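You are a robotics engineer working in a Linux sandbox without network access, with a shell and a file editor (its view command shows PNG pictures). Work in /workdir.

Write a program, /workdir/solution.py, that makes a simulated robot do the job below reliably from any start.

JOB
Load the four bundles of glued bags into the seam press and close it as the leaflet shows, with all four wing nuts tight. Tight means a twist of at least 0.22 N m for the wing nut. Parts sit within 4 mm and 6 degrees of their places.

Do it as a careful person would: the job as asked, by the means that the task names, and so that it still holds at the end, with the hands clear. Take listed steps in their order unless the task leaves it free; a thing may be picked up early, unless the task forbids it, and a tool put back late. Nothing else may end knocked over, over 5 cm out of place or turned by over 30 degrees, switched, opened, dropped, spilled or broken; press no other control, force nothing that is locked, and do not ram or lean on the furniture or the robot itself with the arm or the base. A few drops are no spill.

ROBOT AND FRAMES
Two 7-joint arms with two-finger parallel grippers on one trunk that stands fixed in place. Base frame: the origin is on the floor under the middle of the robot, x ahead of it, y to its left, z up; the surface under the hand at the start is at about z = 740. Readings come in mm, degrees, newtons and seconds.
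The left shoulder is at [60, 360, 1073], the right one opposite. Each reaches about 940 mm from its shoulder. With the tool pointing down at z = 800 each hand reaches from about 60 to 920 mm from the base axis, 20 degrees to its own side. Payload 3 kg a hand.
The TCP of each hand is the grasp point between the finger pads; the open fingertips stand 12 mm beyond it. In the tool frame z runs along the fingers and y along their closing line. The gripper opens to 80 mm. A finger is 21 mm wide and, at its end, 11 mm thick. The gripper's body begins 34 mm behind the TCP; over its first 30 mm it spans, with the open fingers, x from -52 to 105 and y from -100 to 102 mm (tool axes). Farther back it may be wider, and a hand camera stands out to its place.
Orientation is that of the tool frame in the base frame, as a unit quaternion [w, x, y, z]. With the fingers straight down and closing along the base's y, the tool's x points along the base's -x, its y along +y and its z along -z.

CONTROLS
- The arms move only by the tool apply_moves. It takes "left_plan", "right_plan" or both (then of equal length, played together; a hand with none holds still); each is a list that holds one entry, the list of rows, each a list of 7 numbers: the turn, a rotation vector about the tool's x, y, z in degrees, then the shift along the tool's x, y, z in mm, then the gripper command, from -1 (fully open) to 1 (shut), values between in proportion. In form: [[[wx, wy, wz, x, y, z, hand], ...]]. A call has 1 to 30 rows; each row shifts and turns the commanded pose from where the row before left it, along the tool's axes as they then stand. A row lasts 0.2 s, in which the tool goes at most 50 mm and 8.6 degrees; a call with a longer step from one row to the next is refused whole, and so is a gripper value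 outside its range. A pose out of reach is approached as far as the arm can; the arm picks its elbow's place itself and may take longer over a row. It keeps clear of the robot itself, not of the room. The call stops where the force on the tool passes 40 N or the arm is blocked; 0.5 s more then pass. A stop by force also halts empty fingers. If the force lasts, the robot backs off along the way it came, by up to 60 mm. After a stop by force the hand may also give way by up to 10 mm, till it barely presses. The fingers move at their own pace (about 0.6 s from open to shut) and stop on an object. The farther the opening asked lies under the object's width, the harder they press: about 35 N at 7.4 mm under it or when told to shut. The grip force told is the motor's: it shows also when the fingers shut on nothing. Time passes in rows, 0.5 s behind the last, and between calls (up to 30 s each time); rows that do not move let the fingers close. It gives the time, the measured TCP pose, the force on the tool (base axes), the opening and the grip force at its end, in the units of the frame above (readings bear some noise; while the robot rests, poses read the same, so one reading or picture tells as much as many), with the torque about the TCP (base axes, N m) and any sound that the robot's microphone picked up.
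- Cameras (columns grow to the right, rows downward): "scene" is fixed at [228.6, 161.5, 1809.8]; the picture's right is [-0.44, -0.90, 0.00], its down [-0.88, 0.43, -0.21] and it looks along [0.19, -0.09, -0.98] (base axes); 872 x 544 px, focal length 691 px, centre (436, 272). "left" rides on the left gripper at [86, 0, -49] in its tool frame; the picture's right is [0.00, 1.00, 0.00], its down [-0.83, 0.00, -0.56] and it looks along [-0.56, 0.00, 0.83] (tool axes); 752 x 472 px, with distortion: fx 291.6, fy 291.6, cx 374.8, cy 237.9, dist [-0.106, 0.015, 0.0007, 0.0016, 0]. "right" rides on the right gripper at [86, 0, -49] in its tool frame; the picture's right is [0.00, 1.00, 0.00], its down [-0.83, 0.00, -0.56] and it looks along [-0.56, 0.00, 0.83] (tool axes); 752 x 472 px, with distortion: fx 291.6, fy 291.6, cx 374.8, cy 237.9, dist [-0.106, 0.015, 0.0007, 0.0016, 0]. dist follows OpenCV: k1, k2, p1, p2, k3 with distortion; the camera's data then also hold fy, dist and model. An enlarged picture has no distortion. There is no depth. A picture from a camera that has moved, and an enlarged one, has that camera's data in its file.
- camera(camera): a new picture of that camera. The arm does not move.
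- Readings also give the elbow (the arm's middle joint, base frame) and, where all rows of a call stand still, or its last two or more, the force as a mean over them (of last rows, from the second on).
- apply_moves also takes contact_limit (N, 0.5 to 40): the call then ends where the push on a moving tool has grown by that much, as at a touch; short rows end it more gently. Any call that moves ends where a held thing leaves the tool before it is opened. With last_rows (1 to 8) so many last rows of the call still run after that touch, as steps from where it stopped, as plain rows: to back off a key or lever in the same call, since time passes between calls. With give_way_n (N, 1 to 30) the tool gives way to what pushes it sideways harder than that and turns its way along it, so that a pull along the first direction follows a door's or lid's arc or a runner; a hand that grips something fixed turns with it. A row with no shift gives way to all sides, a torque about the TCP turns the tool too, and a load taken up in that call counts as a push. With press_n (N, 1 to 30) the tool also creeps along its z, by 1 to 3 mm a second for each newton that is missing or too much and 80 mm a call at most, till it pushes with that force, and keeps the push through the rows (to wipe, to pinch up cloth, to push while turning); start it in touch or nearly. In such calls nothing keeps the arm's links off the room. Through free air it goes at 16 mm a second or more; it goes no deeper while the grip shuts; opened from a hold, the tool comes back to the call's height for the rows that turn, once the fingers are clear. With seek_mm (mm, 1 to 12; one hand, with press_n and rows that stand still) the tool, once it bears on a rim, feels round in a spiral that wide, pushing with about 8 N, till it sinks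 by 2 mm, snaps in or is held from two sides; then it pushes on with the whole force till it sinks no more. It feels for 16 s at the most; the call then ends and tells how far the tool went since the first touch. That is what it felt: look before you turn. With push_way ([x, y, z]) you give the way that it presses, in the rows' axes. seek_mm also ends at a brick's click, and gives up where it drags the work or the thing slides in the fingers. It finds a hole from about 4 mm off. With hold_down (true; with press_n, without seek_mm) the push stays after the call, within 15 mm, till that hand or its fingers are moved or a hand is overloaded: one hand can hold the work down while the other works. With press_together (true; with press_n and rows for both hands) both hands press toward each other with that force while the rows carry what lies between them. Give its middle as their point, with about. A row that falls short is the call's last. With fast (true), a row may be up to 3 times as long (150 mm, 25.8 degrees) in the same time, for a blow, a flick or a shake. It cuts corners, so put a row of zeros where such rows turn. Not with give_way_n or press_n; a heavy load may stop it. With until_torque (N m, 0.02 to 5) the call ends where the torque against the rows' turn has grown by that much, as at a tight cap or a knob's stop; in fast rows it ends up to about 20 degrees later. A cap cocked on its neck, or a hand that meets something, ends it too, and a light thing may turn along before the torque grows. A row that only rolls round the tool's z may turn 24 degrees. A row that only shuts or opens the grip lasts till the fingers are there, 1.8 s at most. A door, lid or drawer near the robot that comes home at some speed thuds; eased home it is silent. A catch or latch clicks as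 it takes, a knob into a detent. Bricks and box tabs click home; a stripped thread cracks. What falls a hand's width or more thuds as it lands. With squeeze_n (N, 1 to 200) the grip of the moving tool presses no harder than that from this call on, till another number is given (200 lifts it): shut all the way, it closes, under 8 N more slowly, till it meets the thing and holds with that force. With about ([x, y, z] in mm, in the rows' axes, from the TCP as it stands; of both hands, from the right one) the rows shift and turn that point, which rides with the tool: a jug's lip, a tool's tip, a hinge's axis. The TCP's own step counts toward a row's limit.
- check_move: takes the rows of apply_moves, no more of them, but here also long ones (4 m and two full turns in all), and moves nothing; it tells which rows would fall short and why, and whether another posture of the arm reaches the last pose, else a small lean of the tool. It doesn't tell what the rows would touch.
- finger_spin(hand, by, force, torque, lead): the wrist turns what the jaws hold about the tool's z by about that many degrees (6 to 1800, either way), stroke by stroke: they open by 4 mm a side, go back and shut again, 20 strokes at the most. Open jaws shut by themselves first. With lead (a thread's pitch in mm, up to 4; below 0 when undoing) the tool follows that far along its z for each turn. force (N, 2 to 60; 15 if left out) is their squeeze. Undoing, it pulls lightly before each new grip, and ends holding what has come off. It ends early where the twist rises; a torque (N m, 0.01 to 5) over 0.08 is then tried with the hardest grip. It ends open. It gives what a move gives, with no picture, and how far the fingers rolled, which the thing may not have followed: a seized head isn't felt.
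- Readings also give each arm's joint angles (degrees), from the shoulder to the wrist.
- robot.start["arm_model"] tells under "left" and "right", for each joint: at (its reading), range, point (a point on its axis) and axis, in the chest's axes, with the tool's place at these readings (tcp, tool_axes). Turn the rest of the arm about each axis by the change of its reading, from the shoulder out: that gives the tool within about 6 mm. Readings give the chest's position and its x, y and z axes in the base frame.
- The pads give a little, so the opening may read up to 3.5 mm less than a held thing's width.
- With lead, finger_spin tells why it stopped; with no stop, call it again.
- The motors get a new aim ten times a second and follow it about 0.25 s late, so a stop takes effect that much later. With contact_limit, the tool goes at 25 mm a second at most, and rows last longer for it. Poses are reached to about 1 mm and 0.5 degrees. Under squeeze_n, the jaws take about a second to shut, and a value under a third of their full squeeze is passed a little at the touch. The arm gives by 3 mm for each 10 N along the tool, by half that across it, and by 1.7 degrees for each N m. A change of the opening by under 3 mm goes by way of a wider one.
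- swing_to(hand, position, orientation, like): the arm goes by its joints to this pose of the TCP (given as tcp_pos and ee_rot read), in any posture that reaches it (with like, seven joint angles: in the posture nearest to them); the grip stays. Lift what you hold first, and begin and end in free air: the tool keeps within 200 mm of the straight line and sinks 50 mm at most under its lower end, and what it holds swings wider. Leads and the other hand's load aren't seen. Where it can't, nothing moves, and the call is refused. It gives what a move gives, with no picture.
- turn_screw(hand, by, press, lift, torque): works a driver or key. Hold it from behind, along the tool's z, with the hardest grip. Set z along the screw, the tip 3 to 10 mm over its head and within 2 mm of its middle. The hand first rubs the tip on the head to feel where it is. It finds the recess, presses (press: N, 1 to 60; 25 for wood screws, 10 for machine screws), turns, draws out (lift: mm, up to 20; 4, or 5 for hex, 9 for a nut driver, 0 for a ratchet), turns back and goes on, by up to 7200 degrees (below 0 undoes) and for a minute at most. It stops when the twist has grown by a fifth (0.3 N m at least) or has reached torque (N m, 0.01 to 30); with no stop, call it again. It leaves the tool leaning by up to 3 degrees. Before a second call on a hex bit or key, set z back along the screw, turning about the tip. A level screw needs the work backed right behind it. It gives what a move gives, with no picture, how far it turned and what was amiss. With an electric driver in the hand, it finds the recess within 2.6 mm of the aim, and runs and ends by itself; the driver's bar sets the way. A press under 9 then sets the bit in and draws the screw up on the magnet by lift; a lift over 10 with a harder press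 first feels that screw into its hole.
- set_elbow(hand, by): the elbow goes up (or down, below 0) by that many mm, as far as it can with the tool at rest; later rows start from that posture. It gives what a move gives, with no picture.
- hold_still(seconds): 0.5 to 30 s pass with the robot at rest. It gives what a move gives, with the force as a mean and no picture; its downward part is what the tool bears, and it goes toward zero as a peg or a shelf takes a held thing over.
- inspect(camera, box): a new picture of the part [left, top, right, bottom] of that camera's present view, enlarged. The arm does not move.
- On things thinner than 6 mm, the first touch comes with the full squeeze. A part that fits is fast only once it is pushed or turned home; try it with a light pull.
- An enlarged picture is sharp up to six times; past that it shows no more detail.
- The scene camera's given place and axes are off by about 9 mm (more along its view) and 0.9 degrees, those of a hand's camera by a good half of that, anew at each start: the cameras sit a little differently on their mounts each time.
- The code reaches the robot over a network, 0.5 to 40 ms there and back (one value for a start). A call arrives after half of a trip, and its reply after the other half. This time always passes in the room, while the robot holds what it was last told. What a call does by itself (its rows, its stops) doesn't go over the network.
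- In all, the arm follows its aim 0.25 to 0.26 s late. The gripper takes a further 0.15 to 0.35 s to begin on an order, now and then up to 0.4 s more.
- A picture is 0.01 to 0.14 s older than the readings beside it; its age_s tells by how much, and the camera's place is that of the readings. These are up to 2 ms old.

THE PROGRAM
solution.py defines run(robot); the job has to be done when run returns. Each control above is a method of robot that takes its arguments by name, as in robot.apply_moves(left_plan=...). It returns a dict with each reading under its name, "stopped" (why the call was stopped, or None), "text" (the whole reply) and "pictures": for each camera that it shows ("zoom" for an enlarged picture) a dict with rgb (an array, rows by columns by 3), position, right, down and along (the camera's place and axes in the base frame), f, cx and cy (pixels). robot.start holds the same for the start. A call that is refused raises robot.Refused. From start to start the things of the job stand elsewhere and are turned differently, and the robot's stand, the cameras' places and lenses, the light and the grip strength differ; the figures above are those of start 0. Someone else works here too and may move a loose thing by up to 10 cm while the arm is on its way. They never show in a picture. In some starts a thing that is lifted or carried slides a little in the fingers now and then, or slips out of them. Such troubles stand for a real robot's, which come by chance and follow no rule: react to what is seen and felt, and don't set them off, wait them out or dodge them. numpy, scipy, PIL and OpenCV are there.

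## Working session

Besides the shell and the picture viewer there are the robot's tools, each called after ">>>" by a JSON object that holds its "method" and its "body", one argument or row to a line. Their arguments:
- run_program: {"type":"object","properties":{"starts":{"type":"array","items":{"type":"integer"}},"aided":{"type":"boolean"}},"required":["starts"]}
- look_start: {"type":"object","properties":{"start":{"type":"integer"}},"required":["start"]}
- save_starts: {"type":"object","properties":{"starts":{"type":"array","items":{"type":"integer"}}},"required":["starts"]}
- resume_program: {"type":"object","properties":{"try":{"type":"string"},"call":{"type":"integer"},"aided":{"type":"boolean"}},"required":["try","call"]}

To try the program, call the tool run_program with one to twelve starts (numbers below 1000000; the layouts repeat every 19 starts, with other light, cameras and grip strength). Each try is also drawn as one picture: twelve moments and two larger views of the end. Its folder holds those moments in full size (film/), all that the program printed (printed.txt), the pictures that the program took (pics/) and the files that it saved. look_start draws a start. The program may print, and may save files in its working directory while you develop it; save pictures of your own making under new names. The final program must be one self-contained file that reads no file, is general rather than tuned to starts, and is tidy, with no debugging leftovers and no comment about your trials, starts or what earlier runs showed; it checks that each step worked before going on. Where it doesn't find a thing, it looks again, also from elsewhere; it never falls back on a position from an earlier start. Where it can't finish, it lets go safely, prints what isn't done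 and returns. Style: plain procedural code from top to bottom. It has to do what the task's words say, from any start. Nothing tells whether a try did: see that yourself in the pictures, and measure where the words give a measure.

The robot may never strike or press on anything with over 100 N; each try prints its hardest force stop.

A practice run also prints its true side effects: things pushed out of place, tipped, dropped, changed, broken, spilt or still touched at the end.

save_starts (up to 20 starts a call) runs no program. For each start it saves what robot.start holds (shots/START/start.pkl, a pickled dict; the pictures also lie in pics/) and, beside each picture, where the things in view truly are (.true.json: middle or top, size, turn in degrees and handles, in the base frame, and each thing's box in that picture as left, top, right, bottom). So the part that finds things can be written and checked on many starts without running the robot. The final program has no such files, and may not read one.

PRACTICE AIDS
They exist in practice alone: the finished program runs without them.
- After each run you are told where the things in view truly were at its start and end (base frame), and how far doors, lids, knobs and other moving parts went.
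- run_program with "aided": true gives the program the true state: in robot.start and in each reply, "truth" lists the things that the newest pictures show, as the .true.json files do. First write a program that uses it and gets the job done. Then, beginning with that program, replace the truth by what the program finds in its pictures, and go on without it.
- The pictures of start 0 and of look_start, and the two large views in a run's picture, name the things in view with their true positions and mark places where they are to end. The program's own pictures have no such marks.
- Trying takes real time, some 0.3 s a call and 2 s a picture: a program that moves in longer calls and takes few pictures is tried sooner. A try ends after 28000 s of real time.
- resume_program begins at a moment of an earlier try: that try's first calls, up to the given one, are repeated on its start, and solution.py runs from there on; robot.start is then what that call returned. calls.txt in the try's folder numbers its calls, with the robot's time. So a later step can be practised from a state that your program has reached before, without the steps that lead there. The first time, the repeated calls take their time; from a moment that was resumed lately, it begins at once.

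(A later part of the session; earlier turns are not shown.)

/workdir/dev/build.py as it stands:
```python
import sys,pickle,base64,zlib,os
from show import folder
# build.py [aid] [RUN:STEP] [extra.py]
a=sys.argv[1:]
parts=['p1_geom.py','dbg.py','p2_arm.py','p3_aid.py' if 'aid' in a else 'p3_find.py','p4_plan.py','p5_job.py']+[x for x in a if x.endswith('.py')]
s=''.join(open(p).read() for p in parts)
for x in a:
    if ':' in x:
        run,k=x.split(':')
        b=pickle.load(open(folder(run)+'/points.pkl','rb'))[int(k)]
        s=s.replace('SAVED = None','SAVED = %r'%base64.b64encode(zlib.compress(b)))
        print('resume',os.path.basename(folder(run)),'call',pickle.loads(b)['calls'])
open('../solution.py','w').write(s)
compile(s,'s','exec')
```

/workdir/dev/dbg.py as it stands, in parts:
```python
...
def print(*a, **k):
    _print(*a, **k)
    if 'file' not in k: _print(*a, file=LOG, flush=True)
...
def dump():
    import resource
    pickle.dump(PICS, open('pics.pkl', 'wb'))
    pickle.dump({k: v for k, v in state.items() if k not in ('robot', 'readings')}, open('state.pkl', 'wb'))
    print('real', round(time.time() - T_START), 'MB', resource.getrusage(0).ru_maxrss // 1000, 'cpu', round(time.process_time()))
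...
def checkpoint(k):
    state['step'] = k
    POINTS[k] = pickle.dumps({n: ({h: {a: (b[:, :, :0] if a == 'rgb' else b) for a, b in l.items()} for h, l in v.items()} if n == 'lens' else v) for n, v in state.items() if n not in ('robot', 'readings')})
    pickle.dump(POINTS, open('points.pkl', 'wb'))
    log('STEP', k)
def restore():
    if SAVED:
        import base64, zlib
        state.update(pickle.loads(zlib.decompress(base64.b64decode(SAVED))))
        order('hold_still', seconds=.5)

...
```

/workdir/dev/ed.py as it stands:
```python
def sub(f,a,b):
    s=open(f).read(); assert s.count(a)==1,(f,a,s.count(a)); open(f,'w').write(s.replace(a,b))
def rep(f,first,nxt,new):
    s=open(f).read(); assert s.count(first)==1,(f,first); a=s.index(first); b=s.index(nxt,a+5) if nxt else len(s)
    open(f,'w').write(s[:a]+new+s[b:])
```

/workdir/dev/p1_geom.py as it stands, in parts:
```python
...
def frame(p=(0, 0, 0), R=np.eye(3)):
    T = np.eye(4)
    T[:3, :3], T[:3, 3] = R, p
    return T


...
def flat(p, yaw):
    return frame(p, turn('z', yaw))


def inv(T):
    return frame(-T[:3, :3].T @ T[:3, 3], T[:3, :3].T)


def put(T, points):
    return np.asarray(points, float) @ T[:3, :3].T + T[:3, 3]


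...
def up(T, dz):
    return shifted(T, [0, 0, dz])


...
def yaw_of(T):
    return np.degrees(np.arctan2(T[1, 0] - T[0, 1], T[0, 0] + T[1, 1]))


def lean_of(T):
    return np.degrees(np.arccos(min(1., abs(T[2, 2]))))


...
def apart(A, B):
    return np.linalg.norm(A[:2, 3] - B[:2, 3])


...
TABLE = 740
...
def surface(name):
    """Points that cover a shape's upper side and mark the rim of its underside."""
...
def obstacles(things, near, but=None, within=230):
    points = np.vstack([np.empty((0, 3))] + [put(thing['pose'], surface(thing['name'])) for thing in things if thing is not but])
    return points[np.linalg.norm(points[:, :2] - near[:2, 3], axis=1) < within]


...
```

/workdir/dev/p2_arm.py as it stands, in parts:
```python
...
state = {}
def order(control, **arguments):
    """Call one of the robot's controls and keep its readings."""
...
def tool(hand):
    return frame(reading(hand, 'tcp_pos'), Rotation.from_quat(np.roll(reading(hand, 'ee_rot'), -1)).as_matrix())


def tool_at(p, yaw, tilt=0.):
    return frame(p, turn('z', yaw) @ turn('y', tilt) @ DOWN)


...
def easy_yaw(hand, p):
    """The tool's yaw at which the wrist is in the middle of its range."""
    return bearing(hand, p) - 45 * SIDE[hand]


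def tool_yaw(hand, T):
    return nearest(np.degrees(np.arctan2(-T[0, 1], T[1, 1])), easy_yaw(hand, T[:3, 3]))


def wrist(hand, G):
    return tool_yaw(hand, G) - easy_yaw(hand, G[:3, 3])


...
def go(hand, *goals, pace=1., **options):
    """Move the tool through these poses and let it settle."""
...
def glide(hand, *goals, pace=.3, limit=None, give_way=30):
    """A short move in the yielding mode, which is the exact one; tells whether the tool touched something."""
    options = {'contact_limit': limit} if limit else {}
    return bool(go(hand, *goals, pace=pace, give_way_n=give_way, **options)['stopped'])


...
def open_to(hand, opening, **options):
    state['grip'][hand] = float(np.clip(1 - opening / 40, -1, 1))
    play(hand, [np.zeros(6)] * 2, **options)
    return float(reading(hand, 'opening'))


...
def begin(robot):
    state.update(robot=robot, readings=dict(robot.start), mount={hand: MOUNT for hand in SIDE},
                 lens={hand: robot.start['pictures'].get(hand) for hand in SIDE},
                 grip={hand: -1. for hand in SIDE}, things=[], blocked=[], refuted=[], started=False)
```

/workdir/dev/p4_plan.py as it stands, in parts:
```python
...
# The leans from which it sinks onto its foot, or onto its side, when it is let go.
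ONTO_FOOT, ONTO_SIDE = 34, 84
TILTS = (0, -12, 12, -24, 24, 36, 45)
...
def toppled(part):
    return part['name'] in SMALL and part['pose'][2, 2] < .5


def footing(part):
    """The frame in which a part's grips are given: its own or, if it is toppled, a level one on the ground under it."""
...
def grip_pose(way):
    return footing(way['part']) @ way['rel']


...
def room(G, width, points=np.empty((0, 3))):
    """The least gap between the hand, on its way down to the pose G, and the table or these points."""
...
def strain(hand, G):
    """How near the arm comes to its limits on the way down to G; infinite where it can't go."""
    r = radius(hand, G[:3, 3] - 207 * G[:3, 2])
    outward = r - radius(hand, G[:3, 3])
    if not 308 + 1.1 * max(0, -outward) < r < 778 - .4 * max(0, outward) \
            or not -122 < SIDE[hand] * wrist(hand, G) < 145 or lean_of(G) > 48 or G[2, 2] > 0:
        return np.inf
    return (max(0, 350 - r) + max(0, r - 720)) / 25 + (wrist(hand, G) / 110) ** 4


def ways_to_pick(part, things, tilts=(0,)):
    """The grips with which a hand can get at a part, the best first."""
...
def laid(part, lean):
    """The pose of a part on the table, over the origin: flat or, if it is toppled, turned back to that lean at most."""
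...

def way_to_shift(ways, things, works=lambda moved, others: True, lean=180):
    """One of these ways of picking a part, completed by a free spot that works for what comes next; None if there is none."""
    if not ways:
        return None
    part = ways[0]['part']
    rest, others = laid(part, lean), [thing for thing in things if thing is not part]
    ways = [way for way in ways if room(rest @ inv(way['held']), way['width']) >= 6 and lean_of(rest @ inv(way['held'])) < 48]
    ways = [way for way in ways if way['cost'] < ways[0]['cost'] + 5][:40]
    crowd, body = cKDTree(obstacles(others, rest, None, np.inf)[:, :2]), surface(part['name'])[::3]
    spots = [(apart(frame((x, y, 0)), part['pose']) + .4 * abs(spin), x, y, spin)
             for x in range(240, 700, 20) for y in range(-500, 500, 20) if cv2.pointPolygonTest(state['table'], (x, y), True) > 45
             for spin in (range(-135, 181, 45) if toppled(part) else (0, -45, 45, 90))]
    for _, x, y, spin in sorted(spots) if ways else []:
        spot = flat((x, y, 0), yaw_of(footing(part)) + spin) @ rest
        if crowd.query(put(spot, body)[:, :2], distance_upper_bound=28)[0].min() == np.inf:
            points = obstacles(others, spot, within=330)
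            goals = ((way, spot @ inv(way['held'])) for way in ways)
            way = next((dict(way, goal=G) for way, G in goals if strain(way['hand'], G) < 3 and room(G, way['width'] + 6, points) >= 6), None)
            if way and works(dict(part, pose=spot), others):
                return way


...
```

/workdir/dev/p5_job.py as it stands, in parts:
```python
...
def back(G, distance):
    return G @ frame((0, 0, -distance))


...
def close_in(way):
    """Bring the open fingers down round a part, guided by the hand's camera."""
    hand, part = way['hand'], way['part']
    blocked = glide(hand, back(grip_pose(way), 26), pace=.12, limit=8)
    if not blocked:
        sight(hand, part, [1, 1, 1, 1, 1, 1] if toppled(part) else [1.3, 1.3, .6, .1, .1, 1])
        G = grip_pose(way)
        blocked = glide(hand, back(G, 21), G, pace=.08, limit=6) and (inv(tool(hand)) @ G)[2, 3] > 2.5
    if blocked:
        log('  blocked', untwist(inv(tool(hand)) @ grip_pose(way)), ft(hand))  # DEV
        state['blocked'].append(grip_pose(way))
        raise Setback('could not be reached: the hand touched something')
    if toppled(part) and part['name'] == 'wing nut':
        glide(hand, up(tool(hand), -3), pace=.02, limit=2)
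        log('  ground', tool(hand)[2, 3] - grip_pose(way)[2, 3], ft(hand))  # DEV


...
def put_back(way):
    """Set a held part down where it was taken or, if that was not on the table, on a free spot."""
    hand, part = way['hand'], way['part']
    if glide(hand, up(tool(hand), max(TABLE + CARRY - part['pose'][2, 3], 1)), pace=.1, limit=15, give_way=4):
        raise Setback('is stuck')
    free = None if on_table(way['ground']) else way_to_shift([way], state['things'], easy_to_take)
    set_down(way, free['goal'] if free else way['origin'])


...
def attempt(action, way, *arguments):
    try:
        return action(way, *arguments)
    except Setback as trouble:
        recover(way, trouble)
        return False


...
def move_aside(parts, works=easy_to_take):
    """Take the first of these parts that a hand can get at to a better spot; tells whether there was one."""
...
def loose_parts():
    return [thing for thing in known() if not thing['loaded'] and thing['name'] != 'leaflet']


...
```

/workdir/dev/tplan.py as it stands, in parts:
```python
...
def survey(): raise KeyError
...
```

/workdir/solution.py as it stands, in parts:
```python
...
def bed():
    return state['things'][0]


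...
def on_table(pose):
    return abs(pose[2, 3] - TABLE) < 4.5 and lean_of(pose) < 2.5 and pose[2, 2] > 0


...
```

>>> {"method": "run_program", "body": {
  "starts": [1,11]
}}

```text
start 1: the program ran to its end; ended at 1032 s after 708 calls; force stops 1, the hardest at 40 N; side effects: none; picture: runs/039_start1/film.png
truly, at the start (base frame, mm): press bed middle [396.0, 135.0, 794.0], turned 91.0 degrees; glued sleeve bundle middle [315.0, -221.0, 749.0], turned -95.0 degrees; glued sleeve bundle middle [406.0, -205.0, 749.0], turned -88.0 degrees; thin middle board middle [342.0, 435.0, 748.0], turned -96.0 degrees; glued sleeve bundle middle [495.0, -222.0, 749.0], turned -82.0 degrees; glued sleeve bundle middle [597.0, -249.0, 749.0], turned 98.0 degrees; green top board middle [532.0, 479.0, 756.0], turned -96.0 degrees; clamp bar middle [521.0, 96.0, 746.0], turned 3.0 degrees; clamp bar middle [602.0, -27.0, 746.0], turned 23.0 degrees; thick washer middle [567.0, 150.0, 744.0], turned -84.0 degrees; thick washer middle [656.0, 310.0, 744.0], turned -162.0 degrees; thick washer middle [522.0, -72.0, 744.0], turned -158.0 degrees; thick washer middle [663.0, 203.0, 744.0], turned 26.0 degrees; wing nut middle [603.0, 206.0, 751.0], turned 166.0 degrees; wing nut middle [718.0, -197.0, 751.0], turned 59.0 degrees; wing nut middle [585.0, 105.0, 751.0], turned 2.0 degrees
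truly, at the end (base frame, mm): press bed middle [396.0, 135.0, 794.0], turned 91.0 degrees; glued sleeve bundle middle [315.0, -221.0, 749.0], turned -95.0 degrees; glued sleeve bundle middle [406.0, -205.0, 749.0], turned -88.0 degrees; thin middle board middle [342.0, 435.0, 748.0], turned -96.0 degrees; glued sleeve bundle middle [495.0, -222.0, 749.0], turned -82.0 degrees; glued sleeve bundle middle [597.0, -249.0, 749.0], turned 98.0 degrees; green top board middle [532.0, 479.0, 756.0], turned -96.0 degrees; clamp bar middle [521.0, 96.0, 746.0], turned 3.0 degrees; clamp bar middle [602.0, -27.0, 746.0], turned 23.0 degrees; thick washer middle [296.0, -54.0, 744.0], turned 179.0 degrees; thick washer middle [656.0, 310.0, 744.0], turned -162.0 degrees; thick washer middle [522.0, -72.0, 744.0], turned -158.0 degrees; thick washer middle [663.0, 203.0, 744.0], turned 26.0 degrees; wing nut middle [579.0, 259.0, 747.0], turned -143.0 degrees; wing nut middle [718.0, -197.0, 751.0], turned 59.0 degrees; wing nut middle [599.0, 179.0, 747.0], turned -8.0 degrees
>> dropped 71 wing nut  [304. -60. 753.] lean 120 roll 0 call 120
>> moved True 8 wing nut  [325. -82. 752.] lean 120 roll -1 call 160
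>> moved True 11 wing nut  [570. 286. 754.] lean 119 roll 1 call 202
The wing nut slipped out of the fingers; looking again.
>> moved True 12 wing nut  [560. 293. 747.] lean 89 roll -20 call 239
>> moved True 4 wing nut  [676. 397. 741.] lean 0 roll 0 call 272
>> dropped 71 washer  [296. -53. 739.] lean 0 roll 0 call 307
>> dropped 84 wing nut  [560. 263. 751.] lean 119 roll 0 call 348
>> moved True 11 wing nut  [577. 266. 752.] lean 119 roll 0 call 387
>> moved True 13 wing nut  [574. 269. 752.] lean 120 roll 0 call 428
>> moved True 11 wing nut  [576. 269. 753.] lean 120 roll 0 call 467
>> moved True 13 wing nut  [574. 267. 752.] lean 120 roll 0 call 508
>> dropped 69 wing nut  [602. 143. 752.] lean 122 roll 0 call 545
>> moved True 18 wing nut  [601. 149. 751.] lean 120 roll 0 call 584
>> moved True 17 wing nut  [604. 151. 753.] lean 121 roll 0 call 624
>> moved True 17 wing nut  [605. 170. 752.] lean 122 roll 0 call 668
>> moved True 11 wing nut  [601. 189. 753.] lean 120 roll 1 call 708
real 957 MB 239 cpu 209

start 11: the program ran to its end; ended at 400 s after 372 calls; force stops 0; side effects: none; picture: runs/039_start11/film.png
truly, at the start (base frame, mm): press bed middle [421.0, 129.0, 794.0], turned -90.0 degrees; glued sleeve bundle middle [355.0, -132.0, 749.0], turned -98.0 degrees; glued sleeve bundle middle [462.0, -266.0, 749.0], turned 88.0 degrees; thin middle board middle [412.0, 434.0, 748.0], turned -92.0 degrees; glued sleeve bundle middle [548.0, -128.0, 749.0], turned -87.0 degrees; glued sleeve bundle middle [636.0, -232.0, 749.0], turned 92.0 degrees; green top board middle [596.0, 434.0, 756.0], turned -89.0 degrees; clamp bar middle [551.0, 127.0, 746.0], turned -6.0 degrees; clamp bar middle [622.0, 103.0, 746.0],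 turned -15.0 degrees; thick washer middle [599.0, 271.0, 744.0], turned 42.0 degrees; thick washer middle [538.0, 276.0, 744.0], turned 129.0 degrees; thick washer middle [712.0, -27.0, 744.0], turned -101.0 degrees; thick washer middle [473.0, -98.0, 744.0], turned -170.0 degrees; wing nut middle [707.0, 244.0, 751.0], turned -160.0 degrees; wing nut middle [653.0, 250.0, 751.0], turned 86.0 degrees; wing nut middle [698.0, 86.0, 751.0], turned 46.0 degrees
truly, at the end (base frame, mm): press bed middle [421.0, 129.0, 794.0], turned -90.0 degrees; glued sleeve bundle middle [355.0, -132.0, 749.0], turned -98.0 degrees; glued sleeve bundle middle [462.0, -266.0, 749.0], turned 88.0 degrees; thin middle board middle [412.0, 434.0, 748.0], turned -92.0 degrees; glued sleeve bundle middle [548.0, -128.0, 749.0], turned -87.0 degrees; glued sleeve bundle middle [636.0, -232.0, 749.0], turned 92.0 degrees; green top board middle [596.0, 434.0, 756.0], turned -89.0 degrees; clamp bar middle [551.0, 127.0, 746.0], turned -6.0 degrees; clamp bar middle [622.0, 103.0, 746.0], turned -15.0 degrees; thick washer middle [599.0, 271.0, 744.0], turned 42.0 degrees; thick washer middle [538.0, 276.0, 744.0], turned 129.0 degrees; thick washer middle [712.0, -27.0, 744.0], turned -101.0 degrees; thick washer middle [473.0, -98.0, 744.0], turned -170.0 degrees; wing nut middle [707.0, 244.0, 751.0], turned -160.0 degrees; wing nut middle [395.0, -323.0, 747.0], turned -102.0 degrees; wing nut middle [698.0, 86.0, 751.0], turned 46.0 degrees
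>> dropped 133 wing nut  [ 384. -321.  752.] lean 121 roll 1 call 154
The wing nut could not be reached: the hand touched something; looking again.
>> moved True 5 wing nut  [ 384. -322.  753.] lean 120 roll 2 call 193
The wing nut could not be reached: the hand touched something; looking again.
>> moved True 5 wing nut  [ 384. -320.  753.] lean 119 roll 1 call 230
The wing nut could not be reached: the hand touched something; looking again.
>> moved True 5 wing nut  [ 385. -322.  755.] lean 120 roll 2 call 267
The wing nut could not be reached: the hand touched something; looking again.
>> moved True 5 wing nut  [ 385. -322.  755.] lean 120 roll 2 call 304
>> dropped 83 wing nut  [ 391. -290.  740.] lean 0 roll 0 call 372
real 440 MB 239 cpu 80
```

```bash
cd /workdir/runs; for r in 039_start1 039_start11; do grep -E ">>|SHIFT|ground|opening|looking|blocked|refused|left [0-9-]|FETCH|\* " $r/log.txt | grep -v "touch'" | sed -n '4,52p' | cut -c1-165; done
```

```text
[120 142s] SHIFT to [320. -80. 753.] 0.0 part lean 119.95
[120 142s] FETCH wing nut right [303.52 -59.8  753.08] rel [ 0.  0. 13.] -33.34 0.0 open 30.5 cost 1.51
[131 164s]     * apply_moves ['stopped in row 6 (right hand): the force on the tool passed its limit at 40 N (the readings are from after the stop); the commanded po
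[131 164s]   ground -1.82 [0.2  0.3  0.6  0.   0.   0.01]
[132 170s]   opening 20.5 [-0.7  -0.3   0.    0.01  0.04  0.  ]
[136 181s]   left 5.8
>> moved True 8 wing nut  [325. -82. 752.] lean 120 roll -1 call 160
[160 208s] SHIFT to [563.45 293.26 754.47] 35.62 part lean 84.0
[160 208s] FETCH wing nut left [324.99 -82.1  752.21] rel [ 0.  0. 13.] 41.04 0.0 open 50.56 cost 0.33
[171 230s]   ground -1.69 [ 0.5  -0.3   0.9   0.    0.02  0.01]
[172 232s]   opening 40.7 [-0.3   0.5   0.5  -0.02 -0.01 -0.03]
[177 247s]   left 11.6
>> moved True 11 wing nut  [570. 286. 754.] lean 119 roll 1 call 202
[202 269s] SHIFT to [563.25 293.28 754.41] 35.08 part lean 84.0
[202 269s] FETCH wing nut left [569.64 285.99 754.37] rel [ 0.  0. 13.] -11.88 0.0 open 52 cost 0.0
[213 290s]   ground -0.14 [-0.1   0.1  -1.    0.03  0.04 -0.02]
[214 292s]   opening 40.7 [ 0.1  -1.    0.2   0.01 -0.04  0.01]
[215 294s]     * apply_moves ['stopped in row 7 (left hand): the held thing left the tool; the commanded pose is now the measured one']
The wing nut slipped out of the fingers; looking again.
>> moved True 12 wing nut  [560. 293. 747.] lean 89 roll -20 call 239
[239 316s] SHIFT to [667.99 389.22 758.08] 42.85 part lean 34.0
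[239 316s] FETCH wing nut left [559.84 293.27 747.  ] rel [ 0.    0.   14.92] -34.63 12.0 open 48.05 cost 3.79
[250 339s]   ground 0.96 [-0.4   0.3  -0.4  -0.02  0.    0.05]
[251 340s]   opening 39.5 [ 0.4  -0.1   0.7  -0.01 -0.06 -0.01]
[256 358s]   left 6.5
>> moved True 4 wing nut  [676. 397. 741.] lean 0 roll 0 call 272
[272 373s] FETCH washer right [567.84 150.73 739.15] rel [ 0.    0.   20.14] 31.71 30.0 open 30.36 cost 5.76
[283 398s]   opening 19.6 [ 0.7  -0.1   0.7   0.02  0.04  0.  ]
>> dropped 71 washer  [296. -53. 739.] lean 0 roll 0 call 307
[307 432s] FETCH wing nut left [603.25 206.27 739.09] rel [ 0.  0. 21.] -43.41 0.0 open 52 cost 0.02
[318 456s]   opening 40.8 [ 0.4  -0.3   0.    0.01 -0.02 -0.02]
>> dropped 84 wing nut  [560. 263. 751.] lean 119 roll 0 call 348
[348 492s] SHIFT to [580. 260. 753.] 0.0 part lean 118.61
[348 492s] FETCH wing nut left [560.03 262.86 751.47] rel [ 0.  0. 13.] -88.39 0.0 open 30.5 cost 1.92
[359 516s]   ground -1.17 [-0.6   0.2  -0.2   0.01  0.   -0.01]
[360 521s]   opening 20.5 [-0.4   0.    0.2  -0.01 -0.02  0.01]
[364 530s]   left 4.3
>> moved True 11 wing nut  [577. 266. 752.] lean 119 roll 0 call 387
[387 555s] SHIFT to [580. 260. 753.] 0.0 part lean 118.95
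[387 555s] FETCH wing nut left [577.   265.88 752.14] rel [ 0.  0. 13.] 1.46 0.0 open 52 cost 0.0
[398 577s]   ground -0.48 [-0.5   0.2   0.6  -0.01 -0.02 -0.02]
[399 578s]   opening 40.9 [ 0.4  -0.2  -0.4   0.02  0.01  0.02]
[403 588s]   left 4.3
>> moved True 13 wing nut  [574. 269. 752.] lean 120 roll 0 call 428
[428 612s] SHIFT to [580. 260. 753.] 0.0 part lean 119.72
[428 612s] FETCH wing nut left [573.83 268.94 752.07] rel [ 0.  0. 13.] 1.68 0.0 open 52 cost 0.0
[439 633s]   ground -0.32 [-0.6   0.4  -0.3  -0.01 -0.04 -0.01]
[440 634s]   opening 41.1 [-0.2   0.2   0.1   0.01  0.    0.03]
[444 643s]   left 5.5
[107 120s]     * apply_moves ['left hand out of reach, approached as far as the arm can: row 1 (row 1: the arm would meet the other arm; short by 41.0 mm and 0.0 deg
[108 120s]     * apply_moves ['left hand out of reach, approached as far as the arm can: row 1 (row 1: the arm would meet the other arm; short by 7.0 mm and 0.0 degr
>> dropped 133 wing nut  [ 384. -321.  752.] lean 121 roll 1 call 154
[154 155s] SHIFT to [ 540. -280.  753.] 0.0 part lean 120.63
[154 155s] FETCH wing nut right [ 383.76 -320.54  751.8 ] rel [ 0.  0. 13.] -64.15 0.0 open 52 cost 0.68
[164 177s]   blocked [ 1.73 -0.14 19.22 -0.99  0.45  0.11] [ 0.    0.9   0.4  -0.12 -0.03  0.03]
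The wing nut could not be reached: the hand touched something; looking again.
>> moved True 5 wing nut  [ 384. -322.  753.] lean 120 roll 2 call 193
[193 197s] SHIFT to [ 540. -280.  753.] 0.0 part lean 119.68
[193 197s] FETCH wing nut right [ 384.28 -321.87  752.69] rel [ 0.  0. 13.] 116.05 0.0 open 52 cost 1.78
[203 220s]   blocked [-2.08  0.21 21.3   0.67 -0.19 -0.26] [-0.7   0.3  -0.9  -0.01  0.01  0.  ]
The wing nut could not be reached: the hand touched something; looking again.
>> moved True 5 wing nut  [ 384. -320.  753.] lean 119 roll 1 call 230
[230 238s] SHIFT to [ 540. -280.  753.] 0.0 part lean 118.72
[230 238s] FETCH wing nut right [ 384.42 -320.1   752.79] rel [ 0.  0. 13.] -64.6 0.0 open 52 cost 8.65
[240 259s]   blocked [ 1.34  1.03 19.02 -0.89  0.32  0.07] [-0.3   0.6  -0.2   0.04  0.04  0.01]
The wing nut could not be reached: the hand touched something; looking again.
>> moved True 5 wing nut  [ 385. -322.  755.] lean 120 roll 2 call 267
[267 280s] SHIFT to [ 540. -280.  753.] 0.0 part lean 119.73
[267 280s] FETCH wing nut right [ 384.68 -321.59  754.64] rel [ 0.  0. 13.] 116.23 0.0 open 52 cost 9.77
[277 302s]   blocked [-3.27  0.14 20.05  0.89 -0.33  0.04] [-0.3  -0.9  -0.1  -0.01  0.04  0.02]
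The wing nut could not be reached: the hand touched something; looking again.
>> moved True 5 wing nut  [ 385. -322.  755.] lean 120 roll 2 call 304
[304 321s] FETCH wing nut left [628.76 -87.41 739.71] rel [ 0.  0. 21.] 52.93 0.0 open 52 cost 0.2
[315 346s]   opening 40.7 [-0.1   0.   -1.1   0.02 -0.01  0.01]
[318 358s]     * apply_moves ['left hand out of reach, approached as far as the arm can: row 12 (row 12: the arm would meet the other arm; short by 0.0 mm and 3.0 de
[319 359s]     * apply_moves ['heard: thud']
[321 362s]     * apply_moves ['left hand out of reach, approached as far as the arm can: row 1 (row 1: the arm would meet the other arm; short by 40.0 mm and 0.0 deg
>> dropped 83 wing nut  [ 391. -290.  740.] lean 0 roll 0 call 372
```

```bash
cd /workdir/dev; export OMP_NUM_THREADS=1; python - <<'E'
from ed import *
f='p4_plan.py'
sub(f,"ONTO_FOOT, ONTO_SIDE = 34, 84","ONTO_FOOT, ONTO_SIDE = 32, 87")
sub(f,"lean_of(G) > 48","lean_of(G) > 50")
s=open(f).read(); i=s.index('def way_to_shift')
open(f,'w').write(s[:i]+'''def settable(ways, lean=180):
    """Those of the ways to hold a part with which it can be set down on the table, each with the part's pose at rest."""
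    ways = [dict(way, rest=laid(way['part'], lean)) for way in ways]
    ends = [way['rest'] @ inv(way['held']) for way in ways]
    return [way for way, G in zip(ways, ends) if room(G, way['width']) >= 6 and lean_of(G) < 50]


def ways_to_right(part, things):
    """The ways to turn a toppled part back onto its foot or, from farther over, onto its side."""
    return settable(ways_to_pick(part, things, (-12,)), ONTO_SIDE if part['pose'][2, 2] < -.25 else ONTO_FOOT)


def among_things(point):
    """Whether a point lies well within the part of the table where the things stood, away from walls and furniture."""
    return cv2.pointPolygonTest(state['table'], (float(point[0]), float(point[1])), True) > 45


def way_to_shift(ways, things, works):
    """One of these ways, completed by a free spot that works for what comes next; None if there is none."""
    if not ways:
        return None
    part, rest = ways[0]['part'], ways[0]['rest']
    ways, others = [way for way in ways if way['cost'] < ways[0]['cost'] + 5][:40], [thing for thing in things if thing is not part]
    crowd, body = cKDTree(obstacles(others, rest, None, np.inf)[:, :2]), surface(part['name'])[::3]
    spots = [(apart(frame((x, y, 0)), part['pose']) + .4 * abs(spin), x, y, spin)
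             for x in range(240, 700, 20) for y in range(-500, 500, 20) if among_things((x, y))
             for spin in (range(-135, 181, 45) if toppled(part) else (0, -45, 45, 90))]
    for _, x, y, spin in sorted(spots):
        spot = flat((x, y, 0), yaw_of(footing(part)) + spin) @ rest
        if crowd.query(put(spot, body)[:, :2], distance_upper_bound=28)[0].min() < np.inf:
            continue
        points = obstacles(others, spot, within=330)
        for way in ways:
            G = spot @ inv(way['held'])
            if strain(way['hand'], G) < 3 and among_things(spot[:3, 3] - 150 * G[:3, 2]) and room(G, way['width'] + 6, points) >= 6:
                if works(dict(part, pose=spot), others):
                    return dict(way, goal=G)
                break


def way_to_better(part, things, works):
    """The next move toward getting a part onto its foot at a spot that works; None if there is none."""
    if not toppled(part):
        return way_to_shift(settable(ways_to_pick(part, things, TILTS)), things, works)
    if ways_to_right(part, things):
        return way_to_shift(ways_to_right(part, things), things, lambda moved, others: True)
    return way_to_shift(settable(ways_to_pick(part, things) or ways_to_pick(part, things, TILTS)), things, ways_to_right)
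''')
f='p5_job.py'
sub(f,"way_to_shift([way], state['things'], easy_to_take)","way_to_shift(settable([way]), state['things'], easy_to_take)")
sub(f,"glide(hand, up(tool(hand), -3), pace=.02, limit=2)","glide(hand, up(tool(hand), -2.5), pace=.01, limit=1.5)")
E
cat > x11.py <<'E'

def tell(tag, part):
    T = part['pose']
    print('>>', tag, part['name'], 'lost' if part['lost'] else '', T[:3, 3].round(), 'lean', round(np.degrees(np.arccos(T[2, 2]))), 'roll', round(np.degrees(np.arcsin(T[2, 0]))), 'call', state['calls'], flush=True)

def topple(name):
    tilt = 0 if name == 'wing nut' else -30
    ways = [w for p in loose_parts() if p['name'] == name and on_table(p['pose']) for w in ways_to_pick(p, state['things'], (tilt,)) if w['cost'] < 6 and w['width'] > 20]
    if not ways: return
    way = max(ways, key=lambda w: min(apart(w['part']['pose'], bed()['pose']), 250) * (w['part']['pose'][0, 3] < 660) - abs(wrist(w['hand'], grip_pose(w)))); hand = way['hand']; part = way['part']
    best = None
    for x in range(300, 620, 20):
        for y in range(-340, 400, 20):
            for yaw in (-30, 0, 30, -60, 60):
                G = tool_at((x, y, TABLE + (24 if name == 'wing nut' else 19)), easy_yaw(hand, (x, y)) + yaw, 49.9)
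                if strain(hand, G) < 1.5 and among_things((x, y)) and among_things(back(G, 150)[:3, 3]):
                    pts = obstacles(state['things'], G, part, 300)
                    d = np.linalg.norm(pts[:, :2] - (x, y), axis=1).min()
                    if (not best or d > best[0]) and room(G, 60, pts) > 3: best = d, G
    if not best or not attempt(fetch, way): return
    G = best[1]
    go(hand, tool_at(G[:3, 3] + [0, 0, 140], tool_yaw(hand, G)), up(G, 140), G, pace=.6)
    open_to(hand, 60); order('hold_still', seconds=2)
    go(hand, back(tool(hand), 40))
    part['lost'] = True
    survey()
    tell(f'dropped {best[0]:.0f}', part)
    return part

def run(robot):
    global MAX_SETBACKS
    MAX_SETBACKS = 30
    begin(robot)
    restore()
    try:
        for n, name in enumerate(('wing nut', 'washer', 'wing nut', 'washer', 'wing nut', 'wing nut')):
            part = topple(name)
            checkpoint(30 + n)
            for k in range(4):
                if part and not part['lost'] and not on_table(part['pose']):
                    t = time.process_time()
                    ok = move_aside([part])
                    tell(f'moved {ok} {time.process_time() - t:.0f}', part)
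                    if not ok: break
    finally:
        dump()
E
python - <<'E'
from ed import *
sub('dbg.py',"        state.update(pickle.loads(zlib","        state.update(pickle.loads(zlib")
E
python build.py 34.39:8 x11.py
```

```text
resume 034_start39 call 326
```

```bash
cd /workdir/dev; ls; wc -l p*.py dbg.py x11.py; cat build.py; cat x11.py
```

```text
a.txt
an1.py
an2.py
an3.py
an4.py
an5.py
b.txt
base.py
build.py
candsa.pkl
candsb.pkl
col.py
cst.py
dbg.py
dims.py
e1.py
e2.py
e3.py
e4.py
e5.py
e6.py
e7.py
e8.py
e9.py
ed.py
fit.py
gaps.py
kin.py
lay.py
layouts.pkl
leaf.py
nutfit.py
old
p1_geom.py
p2_arm.py
p3_aid.py
p3_find.py
p4_plan.py
p5_job.py
pr.sh
show.py
t1.py
t10.py
t11.py
t12.py
t13.py
t14.py
t15.py
t2.py
t3.py
t4.py
t5.py
t6.py
t7.py
t8.py
t9.py
tf2.py
tfind.py
tplan.py
tsurv.py
x1.py
x10.py
x11.py
x2.py
x3.py
x4.py
x5.py
x6.py
x7.py
x8.py
x9.py
  336 p1_geom.py
  151 p2_arm.py
   24 p3_aid.py
  398 p3_find.py
  167 p4_plan.py
  615 p5_job.py
   51 dbg.py
   46 x11.py
 1788 total
import sys,pickle,base64,zlib,os
from show import folder
# build.py [aid] [RUN:STEP] [extra.py]
a=sys.argv[1:]
parts=['p1_geom.py','dbg.py','p2_arm.py','p3_aid.py' if 'aid' in a else 'p3_find.py','p4_plan.py','p5_job.py']+[x for x in a if x.endswith('.py')]
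s=''.join(open(p).read() for p in parts)
for x in a:
    if ':' in x:
        run,k=x.split(':')
        b=pickle.load(open(folder(run)+'/points.pkl','rb'))[int(k)]
        s=s.replace('SAVED = None','SAVED = %r'%base64.b64encode(zlib.compress(b)))
        print('resume',os.path.basename(folder(run)),'call',pickle.loads(b)['calls'])
open('../solution.py','w').write(s)
compile(s,'s','exec')

def tell(tag, part):
    T = part['pose']
    print('>>', tag, part['name'], 'lost' if part['lost'] else '', T[:3, 3].round(), 'lean', round(np.degrees(np.arccos(T[2, 2]))), 'roll', round(np.degrees(np.arcsin(T[2, 0]))), 'call', state['calls'], flush=True)

def topple(name):
    tilt = 0 if name == 'wing nut' else -30
    ways = [w for p in loose_parts() if p['name'] == name and on_table(p['pose']) for w in ways_to_pick(p, state['things'], (tilt,)) if w['cost'] < 6 and w['width'] > 20]
    if not ways: return
    way = max(ways, key=lambda w: min(apart(w['part']['pose'], bed()['pose']), 250) * (w['part']['pose'][0, 3] < 660) - abs(wrist(w['hand'], grip_pose(w)))); hand = way['hand']; part = way['part']
    best = None
    for x in range(300, 620, 20):
        for y in range(-340, 400, 20):
            for yaw in (-30, 0, 30, -60, 60):
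                G = tool_at((x, y, TABLE + (24 if name == 'wing nut' else 19)), easy_yaw(hand, (x, y)) + yaw, 49.9)
                if strain(hand, G) < 1.5 and among_things((x, y)) and among_things(back(G, 150)[:3, 3]):
                    pts = obstacles(state['things'], G, part, 300)
                    d = np.linalg.norm(pts[:, :2] - (x, y), axis=1).min()
                    if (not best or d > best[0]) and room(G, 60, pts) > 3: best = d, G
    if not best or not attempt(fetch, way): return
    G = best[1]
    go(hand, tool_at(G[:3, 3] + [0, 0, 140], tool_yaw(hand, G)), up(G, 140), G, pace=.6)
    open_to(hand, 60); order('hold_still', seconds=2)
    go(hand, back(tool(hand), 40))
    part['lost'] = True
    survey()
    tell(f'dropped {best[0]:.0f}', part)
    return part

def run(robot):
    global MAX_SETBACKS
    MAX_SETBACKS = 30
    begin(robot)
    restore()
    try:
        for n, name in enumerate(('wing nut', 'washer', 'wing nut', 'washer', 'wing nut', 'wing nut')):
            part = topple(name)
            checkpoint(30 + n)
            for k in range(4):
                if part and not part['lost'] and not on_table(part['pose']):
                    t = time.process_time()
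                    ok = move_aside([part])
                    tell(f'moved {ok} {time.process_time() - t:.0f}', part)
                    if not ok: break
    finally:
        dump()
```

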